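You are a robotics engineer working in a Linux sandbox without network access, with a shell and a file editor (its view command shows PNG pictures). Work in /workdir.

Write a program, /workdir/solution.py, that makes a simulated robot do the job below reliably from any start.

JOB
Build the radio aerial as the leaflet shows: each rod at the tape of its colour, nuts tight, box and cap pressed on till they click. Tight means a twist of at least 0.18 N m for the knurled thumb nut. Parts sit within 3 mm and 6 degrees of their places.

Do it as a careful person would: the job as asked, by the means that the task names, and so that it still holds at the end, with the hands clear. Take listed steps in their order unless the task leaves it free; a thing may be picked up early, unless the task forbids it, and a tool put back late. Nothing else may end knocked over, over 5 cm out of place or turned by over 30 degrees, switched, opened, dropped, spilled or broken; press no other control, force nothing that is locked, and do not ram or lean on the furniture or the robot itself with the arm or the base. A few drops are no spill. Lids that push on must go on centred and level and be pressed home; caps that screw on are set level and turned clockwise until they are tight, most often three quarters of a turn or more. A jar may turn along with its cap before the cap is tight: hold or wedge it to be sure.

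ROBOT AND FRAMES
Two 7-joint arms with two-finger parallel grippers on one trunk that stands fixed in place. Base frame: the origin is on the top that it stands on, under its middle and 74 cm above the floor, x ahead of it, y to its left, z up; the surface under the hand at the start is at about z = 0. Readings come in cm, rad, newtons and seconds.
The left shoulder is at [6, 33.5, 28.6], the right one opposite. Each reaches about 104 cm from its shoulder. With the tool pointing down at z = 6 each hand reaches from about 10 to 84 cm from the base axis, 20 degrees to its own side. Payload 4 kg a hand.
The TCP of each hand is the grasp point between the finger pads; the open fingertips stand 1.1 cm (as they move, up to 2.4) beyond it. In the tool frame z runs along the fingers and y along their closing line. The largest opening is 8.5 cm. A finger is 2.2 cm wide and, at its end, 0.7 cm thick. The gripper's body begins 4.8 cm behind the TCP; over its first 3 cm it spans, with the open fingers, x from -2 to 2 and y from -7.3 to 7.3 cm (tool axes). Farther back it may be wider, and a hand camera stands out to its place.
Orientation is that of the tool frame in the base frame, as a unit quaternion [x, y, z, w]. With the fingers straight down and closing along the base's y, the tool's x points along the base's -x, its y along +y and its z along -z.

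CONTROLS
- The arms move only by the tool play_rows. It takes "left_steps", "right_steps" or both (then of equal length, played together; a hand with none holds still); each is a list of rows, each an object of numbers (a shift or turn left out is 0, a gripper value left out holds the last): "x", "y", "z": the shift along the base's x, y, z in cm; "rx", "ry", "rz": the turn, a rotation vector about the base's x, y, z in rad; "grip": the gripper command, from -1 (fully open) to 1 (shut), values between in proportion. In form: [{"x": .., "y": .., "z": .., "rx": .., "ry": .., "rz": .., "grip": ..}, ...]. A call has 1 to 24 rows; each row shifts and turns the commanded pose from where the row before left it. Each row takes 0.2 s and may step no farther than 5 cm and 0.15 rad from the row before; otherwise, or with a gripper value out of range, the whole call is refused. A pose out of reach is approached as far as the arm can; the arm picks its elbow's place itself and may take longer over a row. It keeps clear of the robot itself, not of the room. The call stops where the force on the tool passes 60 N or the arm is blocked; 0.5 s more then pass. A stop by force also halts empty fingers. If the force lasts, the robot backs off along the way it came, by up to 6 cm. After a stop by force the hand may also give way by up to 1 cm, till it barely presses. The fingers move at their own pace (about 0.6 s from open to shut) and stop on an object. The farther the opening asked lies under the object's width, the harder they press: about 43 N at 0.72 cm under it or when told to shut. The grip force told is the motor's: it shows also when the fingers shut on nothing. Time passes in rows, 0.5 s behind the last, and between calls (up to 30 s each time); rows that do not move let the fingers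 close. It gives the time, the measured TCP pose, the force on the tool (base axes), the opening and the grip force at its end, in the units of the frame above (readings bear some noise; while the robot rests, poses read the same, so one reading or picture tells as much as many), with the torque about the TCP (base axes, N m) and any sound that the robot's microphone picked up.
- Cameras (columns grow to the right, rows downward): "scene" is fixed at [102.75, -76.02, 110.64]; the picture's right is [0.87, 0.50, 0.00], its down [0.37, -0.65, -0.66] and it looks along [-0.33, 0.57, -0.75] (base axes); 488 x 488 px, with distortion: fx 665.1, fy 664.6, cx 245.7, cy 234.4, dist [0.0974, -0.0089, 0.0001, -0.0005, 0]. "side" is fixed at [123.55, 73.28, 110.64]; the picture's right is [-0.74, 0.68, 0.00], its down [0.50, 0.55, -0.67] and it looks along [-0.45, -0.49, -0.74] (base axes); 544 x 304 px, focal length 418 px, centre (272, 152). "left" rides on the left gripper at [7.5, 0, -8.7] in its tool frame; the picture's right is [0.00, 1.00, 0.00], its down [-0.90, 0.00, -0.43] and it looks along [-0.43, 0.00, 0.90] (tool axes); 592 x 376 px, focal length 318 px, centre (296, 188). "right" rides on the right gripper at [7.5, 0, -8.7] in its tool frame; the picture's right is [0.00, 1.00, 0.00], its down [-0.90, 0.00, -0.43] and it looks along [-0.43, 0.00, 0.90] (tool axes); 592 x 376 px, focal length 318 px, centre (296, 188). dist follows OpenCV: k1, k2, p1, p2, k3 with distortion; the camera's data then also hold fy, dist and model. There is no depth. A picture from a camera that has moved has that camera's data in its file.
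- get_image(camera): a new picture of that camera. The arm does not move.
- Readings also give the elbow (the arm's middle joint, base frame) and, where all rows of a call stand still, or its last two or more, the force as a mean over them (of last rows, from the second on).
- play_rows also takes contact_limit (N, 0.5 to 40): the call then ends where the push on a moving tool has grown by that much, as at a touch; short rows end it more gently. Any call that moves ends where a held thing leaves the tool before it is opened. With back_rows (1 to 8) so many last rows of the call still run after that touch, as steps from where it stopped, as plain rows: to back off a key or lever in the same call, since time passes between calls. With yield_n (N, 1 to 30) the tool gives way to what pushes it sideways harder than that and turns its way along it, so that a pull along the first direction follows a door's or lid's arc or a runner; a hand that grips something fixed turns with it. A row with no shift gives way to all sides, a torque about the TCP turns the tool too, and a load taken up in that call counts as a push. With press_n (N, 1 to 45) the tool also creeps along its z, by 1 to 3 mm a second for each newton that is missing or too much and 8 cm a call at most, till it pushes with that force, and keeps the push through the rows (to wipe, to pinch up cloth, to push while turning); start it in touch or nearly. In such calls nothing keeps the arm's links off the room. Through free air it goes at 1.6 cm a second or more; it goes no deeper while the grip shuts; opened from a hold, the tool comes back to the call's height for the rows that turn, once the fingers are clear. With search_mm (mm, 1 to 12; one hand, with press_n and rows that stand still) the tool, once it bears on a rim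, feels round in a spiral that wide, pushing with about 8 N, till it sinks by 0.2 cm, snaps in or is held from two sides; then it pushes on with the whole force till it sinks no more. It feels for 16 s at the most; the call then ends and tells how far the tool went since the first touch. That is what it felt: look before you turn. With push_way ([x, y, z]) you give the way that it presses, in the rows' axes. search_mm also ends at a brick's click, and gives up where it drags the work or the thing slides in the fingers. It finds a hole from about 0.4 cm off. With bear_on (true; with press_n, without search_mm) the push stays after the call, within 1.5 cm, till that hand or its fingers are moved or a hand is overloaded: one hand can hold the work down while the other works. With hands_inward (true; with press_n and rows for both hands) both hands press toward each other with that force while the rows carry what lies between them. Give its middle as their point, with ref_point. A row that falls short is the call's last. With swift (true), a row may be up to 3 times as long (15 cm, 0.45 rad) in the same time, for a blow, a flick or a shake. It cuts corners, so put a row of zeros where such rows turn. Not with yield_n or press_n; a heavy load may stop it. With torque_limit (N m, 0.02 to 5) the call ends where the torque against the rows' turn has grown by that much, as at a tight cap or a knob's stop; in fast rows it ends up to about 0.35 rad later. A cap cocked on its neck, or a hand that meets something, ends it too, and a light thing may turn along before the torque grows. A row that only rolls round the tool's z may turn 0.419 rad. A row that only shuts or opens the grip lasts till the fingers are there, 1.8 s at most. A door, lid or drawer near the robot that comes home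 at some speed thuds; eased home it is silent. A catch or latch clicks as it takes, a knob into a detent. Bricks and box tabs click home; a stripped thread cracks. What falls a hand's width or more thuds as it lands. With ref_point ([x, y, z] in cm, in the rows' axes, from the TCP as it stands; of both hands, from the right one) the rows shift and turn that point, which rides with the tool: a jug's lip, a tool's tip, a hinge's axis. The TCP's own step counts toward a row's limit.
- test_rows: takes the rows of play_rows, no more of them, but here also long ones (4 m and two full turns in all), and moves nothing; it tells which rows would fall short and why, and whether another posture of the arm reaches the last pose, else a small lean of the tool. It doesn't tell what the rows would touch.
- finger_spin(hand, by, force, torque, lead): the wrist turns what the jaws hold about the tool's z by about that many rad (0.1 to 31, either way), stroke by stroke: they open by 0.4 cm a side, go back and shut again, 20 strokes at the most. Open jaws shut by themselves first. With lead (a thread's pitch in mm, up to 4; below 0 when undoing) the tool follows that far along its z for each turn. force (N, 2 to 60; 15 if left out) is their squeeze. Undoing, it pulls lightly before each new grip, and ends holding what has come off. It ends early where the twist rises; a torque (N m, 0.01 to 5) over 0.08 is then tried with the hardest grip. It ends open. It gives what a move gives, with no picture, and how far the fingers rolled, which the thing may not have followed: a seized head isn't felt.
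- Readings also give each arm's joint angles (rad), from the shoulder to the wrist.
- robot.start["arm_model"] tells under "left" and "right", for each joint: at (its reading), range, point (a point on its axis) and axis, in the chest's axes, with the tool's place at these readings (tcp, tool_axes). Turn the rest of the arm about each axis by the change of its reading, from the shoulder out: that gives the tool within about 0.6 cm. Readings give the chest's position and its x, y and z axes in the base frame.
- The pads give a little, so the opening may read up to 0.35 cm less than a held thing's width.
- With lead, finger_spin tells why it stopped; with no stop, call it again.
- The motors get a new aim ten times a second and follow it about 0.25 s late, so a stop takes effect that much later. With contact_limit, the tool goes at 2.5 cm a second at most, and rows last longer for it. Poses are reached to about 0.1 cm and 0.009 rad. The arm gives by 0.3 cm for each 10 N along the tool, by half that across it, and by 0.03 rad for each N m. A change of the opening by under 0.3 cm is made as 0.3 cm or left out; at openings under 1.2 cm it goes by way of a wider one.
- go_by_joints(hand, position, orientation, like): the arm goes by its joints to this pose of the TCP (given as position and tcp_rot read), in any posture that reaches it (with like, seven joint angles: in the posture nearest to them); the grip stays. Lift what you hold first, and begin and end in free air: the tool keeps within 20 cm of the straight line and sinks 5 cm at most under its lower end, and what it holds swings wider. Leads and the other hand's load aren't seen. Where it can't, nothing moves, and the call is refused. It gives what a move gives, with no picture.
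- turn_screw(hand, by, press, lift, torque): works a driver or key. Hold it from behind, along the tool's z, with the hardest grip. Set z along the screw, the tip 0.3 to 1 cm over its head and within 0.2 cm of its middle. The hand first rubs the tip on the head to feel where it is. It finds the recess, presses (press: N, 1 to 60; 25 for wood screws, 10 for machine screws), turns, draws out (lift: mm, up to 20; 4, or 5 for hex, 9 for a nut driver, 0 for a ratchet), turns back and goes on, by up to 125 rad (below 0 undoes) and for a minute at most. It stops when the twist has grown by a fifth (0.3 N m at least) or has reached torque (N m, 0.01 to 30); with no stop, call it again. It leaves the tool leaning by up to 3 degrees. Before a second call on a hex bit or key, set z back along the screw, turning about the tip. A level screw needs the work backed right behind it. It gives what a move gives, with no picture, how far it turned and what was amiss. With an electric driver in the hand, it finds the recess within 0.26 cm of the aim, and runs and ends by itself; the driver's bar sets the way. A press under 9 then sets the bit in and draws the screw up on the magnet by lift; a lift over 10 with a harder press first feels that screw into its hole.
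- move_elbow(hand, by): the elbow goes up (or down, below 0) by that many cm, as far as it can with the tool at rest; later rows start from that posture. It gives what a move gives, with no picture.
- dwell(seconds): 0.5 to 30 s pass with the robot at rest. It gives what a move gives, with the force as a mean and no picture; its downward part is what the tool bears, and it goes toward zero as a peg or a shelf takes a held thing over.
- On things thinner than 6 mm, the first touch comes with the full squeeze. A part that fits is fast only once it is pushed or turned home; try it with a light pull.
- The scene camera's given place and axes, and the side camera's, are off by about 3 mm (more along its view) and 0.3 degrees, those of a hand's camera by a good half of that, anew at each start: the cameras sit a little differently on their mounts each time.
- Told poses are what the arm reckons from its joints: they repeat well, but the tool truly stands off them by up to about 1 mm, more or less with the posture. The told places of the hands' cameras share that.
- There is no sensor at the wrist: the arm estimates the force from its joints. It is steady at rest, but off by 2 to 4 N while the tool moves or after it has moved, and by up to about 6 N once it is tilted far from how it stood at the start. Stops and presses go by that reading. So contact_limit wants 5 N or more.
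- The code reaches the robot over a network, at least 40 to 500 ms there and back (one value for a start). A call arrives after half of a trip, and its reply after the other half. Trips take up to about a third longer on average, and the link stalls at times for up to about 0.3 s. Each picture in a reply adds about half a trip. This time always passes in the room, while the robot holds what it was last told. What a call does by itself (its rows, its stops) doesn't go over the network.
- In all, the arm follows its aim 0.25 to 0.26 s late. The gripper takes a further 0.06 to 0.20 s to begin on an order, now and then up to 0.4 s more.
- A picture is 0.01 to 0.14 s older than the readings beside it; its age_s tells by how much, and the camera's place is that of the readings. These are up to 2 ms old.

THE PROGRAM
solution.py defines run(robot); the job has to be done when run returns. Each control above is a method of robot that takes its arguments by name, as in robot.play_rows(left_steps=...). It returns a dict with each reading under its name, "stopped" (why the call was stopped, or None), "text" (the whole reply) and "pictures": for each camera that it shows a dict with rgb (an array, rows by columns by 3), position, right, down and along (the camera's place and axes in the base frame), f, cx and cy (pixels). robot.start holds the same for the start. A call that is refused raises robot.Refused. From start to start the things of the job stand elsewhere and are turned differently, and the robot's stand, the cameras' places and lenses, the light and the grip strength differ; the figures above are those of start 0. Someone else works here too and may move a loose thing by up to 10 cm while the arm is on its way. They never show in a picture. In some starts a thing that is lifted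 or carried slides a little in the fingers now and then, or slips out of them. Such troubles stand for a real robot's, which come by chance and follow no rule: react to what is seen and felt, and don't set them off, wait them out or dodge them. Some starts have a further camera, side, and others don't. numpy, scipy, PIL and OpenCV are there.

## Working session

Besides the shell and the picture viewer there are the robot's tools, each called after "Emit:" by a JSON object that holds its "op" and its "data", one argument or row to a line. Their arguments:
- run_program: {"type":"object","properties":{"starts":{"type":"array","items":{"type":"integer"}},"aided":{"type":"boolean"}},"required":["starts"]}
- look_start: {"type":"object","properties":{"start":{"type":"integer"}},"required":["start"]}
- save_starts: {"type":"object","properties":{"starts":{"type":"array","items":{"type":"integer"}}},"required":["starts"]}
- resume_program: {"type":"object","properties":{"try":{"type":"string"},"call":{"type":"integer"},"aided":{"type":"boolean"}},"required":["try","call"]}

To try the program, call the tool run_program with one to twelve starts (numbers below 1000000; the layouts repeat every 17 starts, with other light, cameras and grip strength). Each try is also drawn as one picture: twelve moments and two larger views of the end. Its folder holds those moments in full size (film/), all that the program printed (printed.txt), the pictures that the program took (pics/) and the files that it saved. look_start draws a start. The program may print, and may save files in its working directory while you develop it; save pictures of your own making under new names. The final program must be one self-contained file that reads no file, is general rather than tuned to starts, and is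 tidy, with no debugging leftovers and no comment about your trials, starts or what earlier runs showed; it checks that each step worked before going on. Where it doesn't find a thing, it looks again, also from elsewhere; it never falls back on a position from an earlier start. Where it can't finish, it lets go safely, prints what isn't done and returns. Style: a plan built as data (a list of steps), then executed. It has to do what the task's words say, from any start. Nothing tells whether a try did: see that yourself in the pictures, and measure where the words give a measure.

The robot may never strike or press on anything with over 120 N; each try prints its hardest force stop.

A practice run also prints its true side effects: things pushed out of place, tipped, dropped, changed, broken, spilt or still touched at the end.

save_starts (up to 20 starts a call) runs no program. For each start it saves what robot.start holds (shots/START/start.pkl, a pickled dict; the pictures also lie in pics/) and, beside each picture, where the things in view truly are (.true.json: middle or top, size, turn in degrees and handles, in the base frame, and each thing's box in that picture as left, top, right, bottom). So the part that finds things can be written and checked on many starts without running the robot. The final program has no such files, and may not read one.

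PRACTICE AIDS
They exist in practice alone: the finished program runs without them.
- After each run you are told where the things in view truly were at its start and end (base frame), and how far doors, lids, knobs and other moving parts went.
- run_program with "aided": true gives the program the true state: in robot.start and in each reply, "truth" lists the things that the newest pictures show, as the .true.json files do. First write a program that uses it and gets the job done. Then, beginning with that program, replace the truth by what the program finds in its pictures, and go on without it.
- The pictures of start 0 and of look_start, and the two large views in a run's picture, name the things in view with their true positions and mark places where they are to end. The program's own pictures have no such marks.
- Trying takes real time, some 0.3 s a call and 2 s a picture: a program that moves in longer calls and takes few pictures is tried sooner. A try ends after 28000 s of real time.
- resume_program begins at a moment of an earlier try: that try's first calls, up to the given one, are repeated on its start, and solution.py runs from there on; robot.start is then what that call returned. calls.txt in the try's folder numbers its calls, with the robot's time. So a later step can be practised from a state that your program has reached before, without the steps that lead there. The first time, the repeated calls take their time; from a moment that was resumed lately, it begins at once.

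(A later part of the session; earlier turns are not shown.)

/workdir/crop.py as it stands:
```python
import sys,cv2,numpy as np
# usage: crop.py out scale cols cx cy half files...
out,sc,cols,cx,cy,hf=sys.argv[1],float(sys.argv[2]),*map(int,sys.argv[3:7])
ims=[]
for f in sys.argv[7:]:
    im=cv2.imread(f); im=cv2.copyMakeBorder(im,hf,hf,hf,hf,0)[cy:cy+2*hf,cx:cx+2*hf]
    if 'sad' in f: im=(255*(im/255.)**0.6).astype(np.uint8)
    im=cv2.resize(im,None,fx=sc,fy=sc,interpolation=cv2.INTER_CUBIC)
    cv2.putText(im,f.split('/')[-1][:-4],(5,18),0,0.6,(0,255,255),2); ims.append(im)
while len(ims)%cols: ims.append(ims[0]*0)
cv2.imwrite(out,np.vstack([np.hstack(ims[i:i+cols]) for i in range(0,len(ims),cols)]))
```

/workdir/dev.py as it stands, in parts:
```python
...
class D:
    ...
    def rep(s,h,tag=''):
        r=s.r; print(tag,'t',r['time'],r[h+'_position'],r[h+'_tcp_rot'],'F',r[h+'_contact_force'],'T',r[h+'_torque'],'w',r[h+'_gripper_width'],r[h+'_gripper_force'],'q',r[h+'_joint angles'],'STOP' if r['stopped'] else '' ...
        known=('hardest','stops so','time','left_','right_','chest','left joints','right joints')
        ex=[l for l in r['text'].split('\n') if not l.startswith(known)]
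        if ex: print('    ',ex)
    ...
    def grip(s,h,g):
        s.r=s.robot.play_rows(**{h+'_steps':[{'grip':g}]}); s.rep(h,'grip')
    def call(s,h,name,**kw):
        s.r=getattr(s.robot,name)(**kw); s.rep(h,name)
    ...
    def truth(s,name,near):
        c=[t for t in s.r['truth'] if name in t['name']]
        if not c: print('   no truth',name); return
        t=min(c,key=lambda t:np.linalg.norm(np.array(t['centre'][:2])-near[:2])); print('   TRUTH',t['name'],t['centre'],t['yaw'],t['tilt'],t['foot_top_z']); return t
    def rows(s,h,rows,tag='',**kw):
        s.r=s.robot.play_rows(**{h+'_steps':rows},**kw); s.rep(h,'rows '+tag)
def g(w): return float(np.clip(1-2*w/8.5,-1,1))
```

```bash
cd /workdir; P=runs/007_start0; cut -c1-900 $P/printed.txt | sed -E 's/ q \[[^]]*\]//; s/; the commanded pose.*//' | grep -vE "^move.*[0-9] +$" | grep -v "^     \[.stopped" | grep -vE "^(left|right)_" | head -90;  python3 crop.py view/a.png 2.2 3 296 230 110 $P/b[0-2].png $P/c[0-2].png
```

```text
{'stopped': None, 'text': 'right hand would fall short: row 1 (row 1: joint 4 at its end (1 is at the shoulder); short by 8.5 cm and 0.0 rad; no clear posture reaches the last pose from here; it does with the tool turned by [0.367, -0.367, 0.0] rad about the base axes)', 'right hand would fall short': 'row 1 (row 1: joint 4 at its end (1 is at the shoulder); short by 8.5 cm and 0.0 rad; no clear posture reaches the last pose from here; it does with the tool turned by [0.367, -0.367, 0.0] rad about the base axes)', 'truth': [{'name': 'rod saddle', 'centre': [72.6, -8.0, 2.0], 'size': [2.6, 3.6, 2.2], 'yaw': -23.0, 'tilt': 0, 'foot_top_z': [0.9, 3.1]}, {'name': 'red-tipped rod', 'centre': [58.0, 43.0, 2.6], 'size': [1.4, 31.4, 1.1], 'yaw': 90.0, 'tilt': 15, 'foot_top_z': [1.9, 3.3]},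 {'name': 'rod saddle', 'centre': [59.2, -35.3, 1.6], 'size': [2.6, 3.6, 2.2], 'yaw': -174.0, 'tilt': 17, 'f
{'stopped': None, 'text': 'right hand would fall short: row 2 (row 2: joint 7 at its end (1 is at the shoulder); short by 0.0 cm and 0.157 rad; another posture of the arm reaches the last pose)', 'right hand would fall short': 'row 2 (row 2: joint 7 at its end (1 is at the shoulder); short by 0.0 cm and 0.157 rad; another posture of the arm reaches the last pose)', 'truth': [{'name': 'rod saddle', 'centre': [72.6, -8.0, 2.0], 'size': [2.6, 3.6, 2.2], 'yaw': -23.0, 'tilt': 0, 'foot_top_z': [0.9, 3.1]}, {'name': 'red-tipped rod', 'centre': [58.0, 43.0, 2.6], 'size': [1.4, 31.4, 1.1], 'yaw': 90.0, 'tilt': 15, 'foot_top_z': [1.9, 3.3]}, {'name': 'rod saddle', 'centre': [59.2, -35.3, 1.6], 'size': [2.6, 3.6, 2.2], 'yaw': -174.0, 'tilt': 17, 'foot_top_z': [0.0, 3.2]}, {'name': 'yellow-tipped rod', 'centre': [58.0, 33.4, 2.6], 'size': [1.4, 29.4, 1.1], 'yaw': 90.0, 'tilt': 15, 'foot_top_z': [1.
grip t 9.4 [53.03, -31.48, 5.31] [0.706, 0.708, -0.001, -0.001] F [-0.5, -0.6, 0.9] T [0.24, -0.23, 0.16] w 3.6 42.9  
   TRUTH feed box [58.0, 7.1, 12.1] 90.0 0 [9.6, 14.7]
move  t 18.7 [58.03, 7.02, 8.21] [0.707, 0.708, -0.001, 0.0] F [-1.0, -0.3, 1.0] T [0.13, -0.16, 0.05] w 3.6 42.3 STOP stopped in row 11 (right hand): the force on the tool changed by as much as was asked
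   TRUTH feed box [58.0, 7.0, 6.3] 90.0 0 [3.8, 8.8]
rows press 8 t 20.6 [58.05, 7.05, 8.19] [0.707, 0.708, 0.0, 0.0] F [-2.2, -1.4, 8.1] T [0.07, -0.04, 0.04] w 3.6 42.2  
   TRUTH feed box [58.0, 7.0, 6.3] 90.0 0 [3.8, 8.8]
['stopped', 'text', 'time', 'chest position', 'chest axes', 'truth', 'pictures']
rows press 15 t 22.4 [58.06, 7.07, 8.18] [0.707, 0.708, -0.001, 0.001] F [-4.5, -3.4, 15.2] T [0.0, 0.05, 0.01] w 3.6 42.6  
   TRUTH feed box [58.1, 7.0, 6.3] 90.0 0 [3.8, 8.8]
['stopped', 'text', 'time', 'chest position', 'chest axes', 'truth', 'pictures']
rows press 25 t 24.2 [58.03, 7.03, 8.1] [0.707, 0.708, -0.001, -0.001] F [-6.9, -6.6, 24.3] T [-0.1, 0.36, 0.04] w 3.6 42.6  
     ['heard: snap']
   TRUTH feed box [58.0, 7.0, 6.2] 90.0 0 [3.7, 8.7]
['stopped', 'text', 'time', 'chest position', 'chest axes', 'heard', 'truth', 'pictures']
rows press 35 t 26.1 [58.05, 7.04, 8.09] [0.707, 0.708, -0.001, -0.001] F [-10.9, -9.9, 35.4] T [-0.17, 0.51, 0.05] w 3.6 42.8  
   TRUTH feed box [58.0, 7.0, 6.2] 90.0 0 [3.7, 8.7]
['stopped', 'text', 'time', 'chest position', 'chest axes', 'truth', 'pictures']
rows press 45 t 27.9 [58.06, 7.06, 8.07] [0.707, 0.707, 0.001, 0.0] F [-14.9, -13.1, 43.7] T [-0.19, 0.53, 0.01] w 3.6 43.1  
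   TRUTH feed box [58.1, 7.0, 6.2] 90.0 0 [3.7, 8.7]
['stopped', 'text', 'time', 'chest position', 'chest axes', 'truth', 'pictures']
grip t 30.5 [58.01, 7.0, 8.07] [0.706, 0.708, 0.002, 0.001] F [-0.7, -0.8, 0.0] T [0.09, -0.03, -0.2] w 4.96 0.0  
   TRUTH feed box [58.0, 7.0, 6.2] 90.0 0 [3.7, 8.7]
   TRUTH aerial boom [58.0, 8.0, 5.3] 90.0 0 [2.5, 8.1]
grip t 38.1 [60.33, -30.01, 4.05] [0.707, 0.707, 0.0, -0.001] F [-0.7, 0.5, -0.3] T [-0.09, -0.22, 0.29] w 2.4 43.0  
   TRUTH weather cap [58.1, 7.0, 11.8] -145.0 0 [10.8, 12.7]
move  t 46.8 [58.06, 7.03, 10.6] [0.707, 0.707, 0.0, -0.001] F [-0.9, -0.7, 3.7] T [0.21, -0.17, 0.2] w 2.4 42.7 STOP stopped in row 9 (right hand): the force on the tool changed by as much as was asked
   TRUTH weather cap [58.0, 7.0, 8.4] -145.0 0 [7.4, 9.3]
rows press 8 t 48.6 [58.08, 7.04, 10.59] [0.707, 0.707, 0.0, -0.001] F [-2.6, -2.0, 8.7] T [0.18, -0.13, 0.2] w 2.4 42.3  
   TRUTH weather cap [58.1, 7.0, 8.4] -145.0 0 [7.4, 9.3]
rows press 15 t 50.5 [58.08, 7.05, 10.57] [0.707, 0.707, 0.002, -0.001] F [-3.9, -2.5, 15.2] T [0.01, -0.05, 0.17] w 2.4 43.1  
   TRUTH weather cap [58.1, 7.0, 8.4] -145.0 0 [7.4, 9.3]
rows press 25 t 52.3 [58.11, 7.04, 10.46] [0.707, 0.707, 0.001, -0.001] F [-7.6, -6.0, 24.5] T [-0.18, 0.13, 0.14] w 2.4 42.7  
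     ['heard: snap']
   TRUTH weather cap [58.1, 7.0, 8.3] -145.0 0 [7.3, 9.2]
rows press 35 t 54.2 [58.09, 7.12, 10.05] [0.707, 0.707, 0.004, -0.001] F [-10.5, -7.7, 29.6] T [0.21, 0.03, 0.3] w 2.36 42.8  
   TRUTH weather cap [58.1, 7.0, 8.3] -144.0 0 [7.3, 9.2]
rows press 45 t 56.0 [58.08, 7.19, 9.7] [0.708, 0.706, 0.003, 0.0] F [-13.1, -8.9, 45.4] T [-0.32, 0.47, -0.03] w 2.36 42.7  
   TRUTH weather cap [58.1, 7.0, 8.3] -143.0 0 [7.3, 9.2]
grip t 58.6 [57.99, 7.13, 9.7] [0.708, 0.706, 0.002, -0.001] F [-1.7, 0.4, 1.2] T [-0.07, -0.18, 0.07] w 4.05 0.0  
   TRUTH weather cap [58.0, 7.0, 8.3] -142.0 0 [7.3, 9.2]
   TRUTH aerial boom [58.0, 8.0, 5.3] 90.0 0 [2.5, 8.1]
rows  t 66.3 [58.03, -8.98, 10.64] [0.002, 1.0, 0.001, -0.004] F [-2.7, -1.1, 0.3] T [0.24, -0.46, 0.25] w 0.0 29.2  
   TRUTH aerial boom [58.0, 8.0, 5.3] 90.0 0 [2.5, 8.1]
rows  t 67.9 [58.01, -8.98, 10.54] [0.002, 1.0, 0.001, -0.004] F [-2.0, -1.6, 1.0] T [0.36, -0.3, 0.15] w 0.0 29.0  
   TRUTH aerial boom [58.0, 8.0, 5.3] 90.0 0 [2.5, 8.1]
rows  t 69.5 [58.03, -8.97, 10.5] [0.002, 1.0, 0.001, -0.004] F [-1.2, -0.4, 2.9] T [0.3, -0.22, 0.1] w 0.0 27.9  
   TRUTH aerial boom [58.0, 8.0, 5.3] 90.0 0 [2.5, 8.1]
rows  t 71.2 [58.03, -8.97, 10.5] [0.002, 1.0, 0.001, -0.004] F [-1.6, -0.4, 4.0] T [0.27, -0.21, 0.11] w 0.0 28.9  
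   TRUTH aerial boom [58.0, 8.0, 5.3] 90.0 0 [2.5, 8.1]
rows  t 72.8 [58.06, -8.96, 10.5] [0.003, 1.0, 0.001, -0.004] F [-1.7, -0.8, 5.6] T [0.28, -0.19, 0.1] w 0.0 29.2  
   TRUTH aerial boom [58.0, 8.0, 5.3] 90.0 0 [2.5, 8.1]
rows  t 74.4 [58.11, -8.94, 10.49] [0.003, 1.0, 0.001, -0.004] F [-2.0, -1.1, 7.4] T [0.37, -0.16, 0.1] w 0.0 29.6  
   TRUTH aerial boom [58.0, 8.0, 5.3] 90.0 0 [2.5, 8.1]
rows  t 76.1 [58.12, -8.95, 10.49] [0.003, 1.0, 0.002, -0.001] F [-2.0, -1.3, 10.1] T [0.18, -0.28, 0.08] w 0.0 28.9  
   TRUTH aerial boom [58.0, 8.0, 5.3] 90.0 0 [2.5, 8.1]
rows  t 77.7 [58.14, -8.95, 10.47] [0.003, 1.0, 0.002, -0.001] F [-1.8, -2.3, 10.4] T [0.35, -0.23, 0.14] w 0.0 32.5  
   TRUTH aerial boom [58.0, 8.0, 5.3] 90.0 0 [2.5, 8.1]
   TRUTH aerial boom [58.0, 8.0, 5.3] 90.0 0 [2.5, 8.1]
137.17329239845276
```

```bash
cd /workdir; cat > solution.py <<'E'
import sys; sys.path.insert(0,'/workdir')
from dev import *
import time
def run(robot):
    d=D(robot); h='right'; t0=time.time()
    d.rep(h)
    for i in range(8):
        d.rows(h,[{'rz':-0.41}]*12,torque_limit=0.3,tag='turn'); d.truth('nut',[58,-9]); d.truth('boom',[58,-9]); print(time.time()-t0)
        if d.r['stopped']: break
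        d.rows(h,[{'grip':g(3.6)},{'z':-0.08}]+[{'rz':0.41}]*12+[{'grip':1}],tag='back'); d.truth('nut',[58,-9])
    for tq in (0.2,0.3,0.4,0.6,0.9,1.5):
        d.call(h,'finger_spin',hand=h,by=3,lead=1.0,torque=tq); d.truth('nut',[58,-9]); d.truth('boom',[58,-9]); print(tq,time.time()-t0)
    d.grip(h,1)
    for i in range(12):
        d.rows(h,[{'rz':-0.02},{},{}]); d.truth('nut',[58,-9])
E
```

```text
(no output)
```

Emit:
{"op": "resume_program", "data": {
  "try": "006_start0",
  "call": 76,
  "aided": true
}}

```text
start 0: the program ran to its end; ended at 312 s after 24 calls; force stops 0; side effects: ae nut0 is still touched; picture: runs/008_start0/film.png
truly, at the start (base frame, cm): rod saddle middle [72.6, -8.0, 2.0], turned -23.0 degrees; red-tipped rod middle [58.0, 43.0, 2.6], turned 90.0 degrees; rod saddle middle [59.2, -35.3, 1.6], turned -174.0 degrees; yellow-tipped rod middle [58.0, 33.4, 2.6], turned 90.0 degrees; rod saddle middle [73.6, -21.3, 2.0], turned 15.0 degrees; green-tipped rod middle [58.0, 47.8, 2.6], turned 90.0 degrees; rod saddle middle [45.1, 5.9, 2.0], turned -22.0 degrees; blue-tipped rod middle [58.0, 38.2, 2.6], turned 90.0 degrees; knurled thumb nut middle [66.8, -23.4, 1.6], turned 2.0 degrees; knurled thumb nut middle [57.6, -24.3, 1.6], turned 46.0 degrees; knurled thumb nut middle [52.2, -25.2, 1.6], turned -89.0 degrees; knurled thumb nut middle [30.8, -21.2, 0.7], turned -47.0 degrees; feed box middle [53.0, -31.5, 3.4], turned 90.0 degrees; weather cap middle [60.3, -30.0, 1.9], turned -145.0 degrees; aerial leaflet middle [31.1, 15.6, 13.3], turned 89.0 degrees; aerial boom middle [58.0, 8.0, 5.3], turned 90.0 degrees
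truly, at the end (base frame, cm): rod saddle middle [72.6, -8.0, 2.0], turned -23.0 degrees; red-tipped rod middle [57.9, -8.9, 5.8], turned 89.0 degrees; rod saddle middle [59.2, -35.3, 1.6], turned -174.0 degrees; yellow-tipped rod middle [58.0, 33.4, 2.6], turned 90.0 degrees; rod saddle middle [58.0, -8.9, 4.8], turned 89.0 degrees; green-tipped rod middle [58.0, 47.8, 2.6], turned 90.0 degrees; rod saddle middle [45.1, 5.9, 2.0], turned -22.0 degrees; blue-tipped rod middle [58.0, 38.2, 2.6], turned 90.0 degrees; knurled thumb nut middle [58.0, -9.0, 7.1], turned 132.0 degrees; knurled thumb nut middle [57.6, -24.3, 1.6], turned 46.0 degrees; knurled thumb nut middle [52.2, -25.2, 1.6], turned -89.0 degrees; knurled thumb nut middle [30.8, -21.2, 0.7], turned -47.0 degrees; feed box middle [53.0, -31.5, 3.4], turned 90.0 degrees; weather cap middle [60.3, -30.0, 1.9], turned -145.0 degrees; aerial boom middle [58.0, 8.0, 5.3], turned 90.0 degrees; aerial board middle [58.0, 8.0, 2.1], turned 90.0 degrees
-0.08, 0.03] w 2.6 43.2 q [0.761, 0.878, 0.628, 1.353, -0.534, 1.072, -2.505]  
   TRUTH knurled thumb nut [58.0, -9.0, 7.1] 143.0 0 [6.4, 7.8]
rows  t 298.9 [57.97, -9.04, 9.2] [-0.329, 0.944, -0.003, 0.005] F [-1.0, -0.5, 1.3] T [0.15, -0.21, 0.17] w 2.6 42.5 q [0.763, 0.88, 0.634, 1.353, -0.538, 1.073, -2.524]  
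   TRUTH knurled thumb nut [58.0, -9.0, 7.1] 142.0 0 [6.4, 7.8]
rows  t 300.3 [57.97, -9.04, 9.2] [-0.318, 0.948, -0.003, 0.005] F [0.2, 0.2, 1.8] T [-0.04, 0.05, 0.2] w 2.6 43.1 q [0.766, 0.88, 0.639, 1.351, -0.541, 1.075, -2.543]  
   TRUTH knurled thumb nut [58.0, -9.0, 7.1] 141.0 0 [6.4, 7.8]
rows  t 301.8 [57.97, -9.04, 9.2] [-0.31, 0.951, -0.003, 0.005] F [-0.5, -0.2, 2.1] T [0.05, 0.01, 0.14] w 2.6 42.5 q [0.768, 0.881, 0.642, 1.351, -0.545, 1.077, -2.559]  
   TRUTH knurled thumb nut [58.0, -9.0, 7.1] 140.0 0 [6.4, 7.8]
rows  t 303.2 [57.97, -9.04, 9.2] [-0.299, 0.954, -0.003, 0.005] F [-0.6, 0.2, 0.9] T [0.1, -0.05, 0.12] w 2.6 42.7 q [0.77, 0.883, 0.649, 1.351, -0.55, 1.079, -2.578]  
   TRUTH knurled thumb nut [58.0, -9.0, 7.1] 138.0 0 [6.4, 7.8]
rows  t 304.6 [57.97, -9.04, 9.2] [-0.292, 0.957, -0.003, 0.005] F [-0.1, 0.6, -0.1] T [0.03, 0.0, 0.04] w 2.6 42.9 q [0.771, 0.883, 0.653, 1.351, -0.553, 1.08, -2.594]  
   TRUTH knurled thumb nut [58.0, -9.0, 7.1] 137.0 0 [6.4, 7.8]
rows  t 306.1 [57.97, -9.04, 9.2] [-0.28, 0.96, -0.003, 0.004] F [-0.3, 0.3, 0.8] T [0.15, -0.01, -0.02] w 2.6 42.6 q [0.775, 0.885, 0.658, 1.351, -0.557, 1.082, -2.615]  
   TRUTH knurled thumb nut [58.0, -9.0, 7.1] 136.0 0 [6.4, 7.8]
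rows  t 307.5 [57.97, -9.03, 9.2] [-0.272, 0.962, -0.003, 0.005] F [-0.3, 0.3, 0.1] T [0.06, 0.1, 0.0] w 2.6 42.4 q [0.777, 0.887, 0.661, 1.351, -0.56, 1.084, -2.628]  
   TRUTH knurled thumb nut [58.0, -9.0, 7.1] 135.0 0 [6.4, 7.8]
rows  t 308.9 [57.97, -9.03, 9.2] [-0.262, 0.965, -0.003, 0.005] F [-1.7, 0.1, 0.0] T [0.16, -0.12, 0.05] w 2.6 43.2 q [0.778, 0.888, 0.667, 1.351, -0.564, 1.086, -2.648]  
   TRUTH knurled thumb nut [58.0, -9.0, 7.1] 134.0 0 [6.4, 7.8]
rows  t 310.4 [57.97, -9.03, 9.2] [-0.251, 0.968, -0.003, 0.005] F [-0.7, -0.3, 0.6] T [0.08, 0.05, 0.08] w 2.6 42.8 q [0.782, 0.888, 0.672, 1.351, -0.569, 1.087, -2.667]  
   TRUTH knurled thumb nut [58.0, -9.0, 7.1] 133.0 0 [6.4, 7.8]
rows  t 311.8 [57.97, -9.03, 9.2] [-0.243, 0.97, -0.003, 0.004] F [-0.2, -0.9, 0.1] T [0.26, -0.04, -0.09] w 2.6 42.4 q [0.784, 0.89, 0.675, 1.351, -0.572, 1.089, -2.683]  
   TRUTH knurled thumb nut [58.0, -9.0, 7.1] 132.0 0 [6.4, 7.8]
```

```bash
cd /workdir; P=$(ls -d runs/* | tail -1); echo $P; cut -c1-400 $P/printed.txt | sed -E 's/; the commanded pose.*//' | grep -v "^     \[.stopped" | head -120
```

```text
runs/008_start0
 t 147.2 [58.01, -9.04, 9.6] [0.0, 1.0, 0.0, -0.001] F [-0.7, 0.2, 2.1] T [0.03, -0.17, 0.11] w 2.69 42.7 q [0.122, 0.913, -0.616, 1.299, 0.538, 1.098, 2.342] STOP stopped in row 3 (right hand): it sank and bears again, or is held from two sides
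     ['the right tool went since the first touch: [0.02, -0.2, -1.2]', 'stopped in row 3 (right hand): it sank and bears again, or is held from two sides
rows turn t 152.4 [58.05, -8.99, 9.53] [-0.631, 0.776, 0.001, -0.002] F [-1.8, 0.8, -2.1] T [-0.21, -0.27, 0.02] w 2.69 42.6 q [0.929, 1.03, 1.07, 1.337, -0.899, 1.29, -1.611]  
   TRUTH knurled thumb nut [58.0, -9.0, 7.5] 80.0 0 [6.8, 8.2]
   TRUTH aerial boom [58.0, 8.0, 5.3] 90.0 0 [2.5, 8.1]
17.309953451156616
rows back t 159.2 [57.97, -9.04, 9.55] [-0.001, 1.0, -0.001, -0.003] F [-1.2, -1.0, 1.7] T [0.17, -0.11, -0.08] w 2.64 43.0 q [-0.051, 1.112, -1.124, 1.286, 0.981, 1.325, 2.091]  
   TRUTH knurled thumb nut [58.0, -9.0, 7.5] 80.0 0 [6.8, 8.2]
rows turn t 166.7 [57.99, -9.04, 9.5] [-0.63, 0.777, 0.0, 0.001] F [-1.2, 0.1, -0.7] T [0.09, -0.32, -0.09] w 2.64 42.7 q [0.939, 1.038, 1.096, 1.347, -0.923, 1.295, -1.595]  
   TRUTH knurled thumb nut [58.0, -8.9, 7.4] 157.0 0 [6.7, 8.1]
   TRUTH aerial boom [58.0, 8.1, 5.3] 90.0 0 [2.5, 8.1]
57.196993589401245
rows back t 173.1 [58.03, -9.02, 9.45] [0.001, 1.0, 0.002, -0.001] F [-1.6, 0.8, 1.1] T [0.06, -0.29, -0.09] w 2.69 42.7 q [-0.024, 1.058, -1.011, 1.293, 0.885, 1.251, 2.136]  
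   TRUTH knurled thumb nut [58.0, -9.0, 7.4] 157.0 0 [6.7, 8.1]
rows turn t 176.2 [58.03, -9.05, 9.42] [0.542, 0.841, 0.002, -0.001] F [-1.6, 0.4, 0.9] T [0.11, -0.35, -0.11] w 2.69 43.0 q [0.307, 0.836, -0.227, 1.314, 0.195, 1.011, 1.431] STOP stopped in row 4 (right hand): the torque grew by the amount asked
   TRUTH knurled thumb nut [58.0, -9.0, 7.4] 92.0 0 [6.7, 8.1]
   TRUTH aerial boom [58.0, 8.0, 5.3] 90.0 0 [2.5, 8.1]
76.51675295829773
finger_spin t 185.3 [58.04, -9.06, 9.38] [0.877, -0.48, -0.004, -0.002] F [-1.5, -1.7, 0.3] T [0.22, -0.24, 0.14] w 4.05 0.0 q [0.628, 0.84, 0.387, 1.328, -0.342, 1.042, -1.185]  
     ['fingers rolled: 3.002', 'strokes: 2']
   TRUTH knurled thumb nut [58.0, -9.1, 7.4] -79.0 0 [6.7, 8.1]
   TRUTH aerial boom [58.0, 7.9, 5.3] 90.0 0 [2.5, 8.1]
0.2 99.48296451568604
finger_spin t 203.1 [58.07, -9.1, 9.32] [-0.579, 0.815, 0.002, 0.003] F [-0.4, 1.0, 0.8] T [-0.3, -0.03, -0.13] w 4.05 0.0 q [0.726, 0.867, 0.578, 1.342, -0.501, 1.072, -1.979]  
     ['fingers rolled: 3.002', 'strokes: 3']
   TRUTH knurled thumb nut [58.0, -9.1, 7.3] 110.0 0 [6.6, 8.0]
   TRUTH aerial boom [58.0, 7.9, 5.3] 90.0 0 [2.5, 8.1]
0.3 132.88071632385254
finger_spin t 220.4 [58.03, -9.11, 9.3] [-0.161, 0.987, 0.002, 0.001] F [-2.0, -0.4, 0.8] T [-0.11, -0.47, -0.14] w 4.05 0.0 q [0.801, 0.906, 0.735, 1.346, -0.63, 1.121, -2.806]  
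     ['fingers rolled: 3.002', 'strokes: 2']
   TRUTH knurled thumb nut [58.0, -9.0, 7.3] -62.0 0 [6.6, 8.0]
   TRUTH aerial boom [58.0, 8.0, 5.3] 90.0 0 [2.5, 8.1]
0.4 164.96700024604797
finger_spin t 244.5 [57.97, -9.04, 9.25] [-0.227, 0.974, -0.001, 0.005] F [-0.2, -0.6, 0.8] T [0.17, 0.17, -0.19] w 4.05 0.1 q [0.789, 0.894, 0.695, 1.353, -0.592, 1.096, -2.697]  
     ['fingers rolled: 3.002', 'strokes: 3']
   TRUTH knurled thumb nut [58.0, -9.1, 7.2] 128.0 0 [6.5, 7.9]
   TRUTH aerial boom [58.0, 7.9, 5.3] 90.0 0 [2.5, 8.1]
0.6 211.5572669506073
finger_spin t 268.7 [57.97, -9.01, 9.24] [-0.293, 0.956, -0.001, 0.006] F [-2.2, 0.7, 0.7] T [-0.23, -0.25, 0.03] w 3.93 0.0 q [0.771, 0.883, 0.654, 1.354, -0.56, 1.08, -2.583]  
     ['fingers rolled: 3.002', 'strokes: 3']
   TRUTH knurled thumb nut [57.9, -9.0, 7.2] -43.0 0 [6.5, 7.9]
   TRUTH aerial boom [58.0, 8.0, 5.3] 90.0 0 [2.5, 8.1]
0.9 264.72033405303955
finger_spin t 293.1 [57.97, -9.04, 9.2] [-0.356, 0.934, -0.003, 0.005] F [-2.0, 0.8, -0.1] T [-0.24, -0.25, -0.12] w 3.93 0.0 q [0.756, 0.876, 0.62, 1.353, -0.527, 1.068, -2.473]  
     ['fingers rolled: 3.002', 'strokes: 3']
   TRUTH knurled thumb nut [58.0, -9.0, 7.1] 145.0 0 [6.4, 7.8]
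   TRUTH aerial boom [58.0, 8.0, 5.3] 90.0 0 [2.5, 8.1]
1.5 320.1965560913086
grip t 294.6 [57.97, -9.04, 9.2] [-0.356, 0.934, -0.003, 0.005] F [-2.0, 0.8, -0.1] T [-0.24, -0.25, -0.14] w 2.6 42.7 q [0.756, 0.876, 0.62, 1.353, -0.527, 1.068, -2.473]  
rows  t 296.0 [57.97, -9.04, 9.2] [-0.348, 0.938, -0.003, 0.005] F [-1.2, 1.6, 0.5] T [-0.25, -0.22, -0.01] w 2.6 42.7 q [0.757, 0.876, 0.625, 1.353, -0.531, 1.07, -2.489]  
   TRUTH knurled thumb nut [58.0, -9.0, 7.1] 144.0 0 [6.4, 7.8]
rows  t 297.4 [57.97, -9.04, 9.2] [-0.34, 0.941, -0.003, 0.005] F [-1.0, 0.9, 0.2] T [-0.25, -0.08, 0.03] w 2.6 43.2 q [0.761, 0.878, 0.628, 1.353, -0.534, 1.072, -2.505]  
   TRUTH knurled thumb nut [58.0, -9.0, 7.1] 143.0 0 [6.4, 7.8]
rows  t 298.9 [57.97, -9.04, 9.2] [-0.329, 0.944, -0.003, 0.005] F [-1.0, -0.5, 1.3] T [0.15, -0.21, 0.17] w 2.6 42.5 q [0.763, 0.88, 0.634, 1.353, -0.538, 1.073, -2.524]  
   TRUTH knurled thumb nut [58.0, -9.0, 7.1] 142.0 0 [6.4, 7.8]
rows  t 300.3 [57.97, -9.04, 9.2] [-0.318, 0.948, -0.003, 0.005] F [0.2, 0.2, 1.8] T [-0.04, 0.05, 0.2] w 2.6 43.1 q [0.766, 0.88, 0.639, 1.351, -0.541, 1.075, -2.543]  
   TRUTH knurled thumb nut [58.0, -9.0, 7.1] 141.0 0 [6.4, 7.8]
rows  t 301.8 [57.97, -9.04, 9.2] [-0.31, 0.951, -0.003, 0.005] F [-0.5, -0.2, 2.1] T [0.05, 0.01, 0.14] w 2.6 42.5 q [0.768, 0.881, 0.642, 1.351, -0.545, 1.077, -2.559]  
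   TRUTH knurled thumb nut [58.0, -9.0, 7.1] 140.0 0 [6.4, 7.8]
rows  t 303.2 [57.97, -9.04, 9.2] [-0.299, 0.954, -0.003, 0.005] F [-0.6, 0.2, 0.9] T [0.1, -0.05, 0.12] w 2.6 42.7 q [0.77, 0.883, 0.649, 1.351, -0.55, 1.079, -2.578]  
   TRUTH knurled thumb nut [58.0, -9.0, 7.1] 138.0 0 [6.4, 7.8]
rows  t 304.6 [57.97, -9.04, 9.2] [-0.292, 0.957, -0.003, 0.005] F [-0.1, 0.6, -0.1] T [0.03, 0.0, 0.04] w 2.6 42.9 q [0.771, 0.883, 0.653, 1.351, -0.553, 1.08, -2.594]  
   TRUTH knurled thumb nut [58.0, -9.0, 7.1] 137.0 0 [6.4, 7.8]
rows  t 306.1 [57.97, -9.04, 9.2] [-0.28, 0.96, -0.003, 0.004] F [-0.3, 0.3, 0.8] T [0.15, -0.01, -0.02] w 2.6 42.6 q [0.775, 0.885, 0.658, 1.351, -0.557, 1.082, -2.615]  
   TRUTH knurled thumb nut [58.0, -9.0, 7.1] 136.0 0 [6.4, 7.8]
rows  t 307.5 [57.97, -9.03, 9.2] [-0.272, 0.962, -0.003, 0.005] F [-0.3, 0.3, 0.1] T [0.06, 0.1, 0.0] w 2.6 42.4 q [0.777, 0.887, 0.661, 1.351, -0.56, 1.084, -2.628]  
   TRUTH knurled thumb nut [58.0, -9.0, 7.1] 135.0 0 [6.4, 7.8]
rows  t 308.9 [57.97, -9.03, 9.2] [-0.262, 0.965, -0.003, 0.005] F [-1.7, 0.1, 0.0] T [0.16, -0.12, 0.05] w 2.6 43.2 q [0.778, 0.888, 0.667, 1.351, -0.564, 1.086, -2.648]  
   TRUTH knurled thumb nut [58.0, -9.0, 7.1] 134.0 0 [6.4, 7.8]
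rows  t 310.4 [57.97, -9.03, 9.2] [-0.251, 0.968, -0.003, 0.005] F [-0.7, -0.3, 0.6] T [0.08, 0.05, 0.08] w 2.6 42.8 q [0.782, 0.888, 0.672, 1.351, -0.569, 1.087, -2.667]  
   TRUTH knurled thumb nut [58.0, -9.0, 7.1] 133.0 0 [6.4, 7.8]
rows  t 311.8 [57.97, -9.03, 9.2] [-0.243, 0.97, -0.003, 0.004] F [-0.2, -0.9, 0.1] T [0.26, -0.04, -0.09] w 2.6 42.4 q [0.784, 0.89, 0.675, 1.351, -0.572, 1.089, -2.683]  
   TRUTH knurled thumb nut [58.0, -9.0, 7.1] 132.0 0 [6.4, 7.8]
```

```bash
cd /workdir; cat > collect.py <<'E'
import numpy as np, pickle, time
from scipy.spatial.transform import Rotation as Rot
DOWN=np.diag([-1.,1,-1])
def rv(v): return Rot.from_rotvec(v).as_matrix()
def split(R):
    z=R[:,2]; ax=np.cross([0,0,-1.],z); n=np.linalg.norm(ax)
    sw=ax/n*np.arctan2(n,-z[2]) if n>1e-9 else np.zeros(3)
    M=rv(-sw)@R@DOWN
    return sw,np.arctan2(M[1,0],M[0,0])
def tool(yaw,pitch=0): return rv([0,0,yaw])@rv([0,pitch,0])@DOWN
class A:
    def __init__(s,robot): s.robot=robot; s.r=dict(robot.start); s.log=[]
    def sh(s,h): return np.array([6,33.5 if h=='left' else -33.5,28.6])
    def pose(s,h): return np.array(s.r[h+'_position']),Rot.from_quat(s.r[h+'_tcp_rot']).as_matrix()
    def unwrap(s,h,p,R,want):
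        sw,yaw=split(R); w=p-31*R[:,2]-s.sh(h); az=np.arctan2(w[1],w[0]); sg=1 if h=='left' else -1
        c=az+sg*want
        return sw,c+(yaw-c+np.pi)%(2*np.pi)-np.pi
    def rows(s,h,p,R,grip=None):
        p0,R0=s.pose(h); sw0,y0=s.unwrap(h,p0,R0,np.pi-s.r[h+'_joint angles'][6]); sw1,y1=s.unwrap(h,p,R,np.radians(150))
        n=int(max(np.ceil(np.linalg.norm(p-p0)/4.9),np.ceil((np.linalg.norm(sw1-sw0)+abs(y1-y0))/0.145),1)); out=[]; Rp=R0
        for i in range(1,n+1):
            t=i/n; Ri=rv(sw0+t*(sw1-sw0))@tool(y0+t*(y1-y0))
            out.append(dict(zip(['x','y','z','rx','ry','rz'],map(float,np.r_[(p-p0)/n,Rot.from_matrix(Ri@Rp.T).as_rotvec()])))); Rp=Ri
            if grip is not None: out[-1]['grip']=grip
        return out
    def move(s,h,p,R,grip=None):
        p=np.array(p,float)
        for _ in range(40):
            w=p-31*R[:,2]-s.sh(h)
            if np.linalg.norm(w)<72: break
            p[:2]-=0.5*w[:2]/np.linalg.norm(w[:2])
        rows=s.rows(h,p,R,grip)
        for i in range(0,len(rows),24):
            s.r.update(s.robot.play_rows(**{h+'_steps':rows[i:i+24]}))
            if s.r['stopped']: print('STOP',s.r['stopped']); break
        q,Q=s.pose(h); print(h,np.round(p,1),'err',np.round(q-p,2),round(Rot.from_matrix(Q@R.T).magnitude(),3),s.r[h+'_joint angles'],s.r[h+'_elbow'],s.r['time'])
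    def shot(s,h,tag,**kw):
        r=s.robot.get_image(camera=h)
        s.log.append(dict(tag=tag,hand=h,pic=r['pictures'][h],truth=r['truth'],width=s.r.get(h+'_gripper_width'),pos=s.r.get(h+'_position'),rot=s.r.get(h+'_tcp_rot'),**kw))
def run(robot):
    t0=time.time(); a=A(robot); T=robot.start['truth']
    b=[t for t in T if 'boom' in t['name']][0]; yaw=np.radians(b['yaw']); U=np.array([np.cos(yaw),np.sin(yaw),0]); V=np.array([U[1],-U[0],0]); O=np.array(b['centre'][:2]+[0]); y0=yaw-np.pi/2
    B=lambda u,v,z:O+u*U+v*V+[0,0,z]
    G=lambda w:1-2*w/8.5
    a.move('left',B(8,-8,33),tool(y0+0.3)); a.shot('left','survey')
    a.move('left',B(10,-8,33),tool(y0+np.pi/2,0.2),grip=-1); a.shot('left','survey')
    a.move('left',B(14,0,16),tool(y0+np.pi/2),grip=G(3)); a.shot('left','boom')
    a.move('left',B(17,0,13),tool(y0+0.1)); a.shot('left','boom')
    a.move('left',B(32,-2,14),tool(y0),grip=G(5)); a.shot('left','rack')
    a.move('left',B(30,-8,32),tool(y0+0.3))
    a.move('right',B(-28,-8,34),tool(y0-0.1)); a.shot('right','survey')
    a.move('right',B(-30,-20,36),tool(y0-0.2,0.35)); a.shot('right','survey')
    a.move('right',B(-20,0,30),tool(y0-np.pi/2,0.1)); a.shot('right','survey')
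    a.move('right',B(-7,0,13),tool(y0-np.pi/2),grip=G(3)); a.shot('right','boom')
    a.move('right',B(-17,0,13),tool(y0),grip=G(5.5)); a.shot('right','boom')
    parts=[t for t in T if t['name'].split()[-1] in('saddle','nut','box','cap')]
    nuts=[t for t in parts if 'nut' in t['name']]; nuts.sort(key=lambda t:(-t['tilt'],t['centre'][2]))
    parts=[t for t in parts if t not in nuts[2:]]
    while parts:
        p,_=a.pose('right'); t=min(parts,key=lambda t:np.linalg.norm(np.array(t['centre'])-p)); parts.remove(t)
        c=np.array(t['centre']); w=c-a.sh('right'); az=np.arctan2(w[1],w[0])
        v=(c-O)@V; u=(c-O)@U
        if v<-8 and u>-28: ys=[y0-2.2,y0-1.5] if u>-18 and v>-17 else [y0-np.pi,y0-4.0]
        else: ys=[az-0.2,az-1.1]
        if v<-22 and u>-27: print('skip',t); continue
        if abs((split(a.pose('right')[1])[1]-ys[1]+np.pi)%(2*np.pi)-np.pi)<0.45: ys=ys[::-1]
        for y in ys:
            a.move('right',[c[0],c[1],12.5],tool(y)); a.shot('right','part',part=t)
    pickle.dump(dict(start=robot.start,log=a.log),open('data.pkl','wb')); print('real',time.time()-t0)
E
cat > solution.py <<'E'
import sys; sys.path.insert(0,'/workdir')
from collect import run
E
```

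```text
(no output)
```

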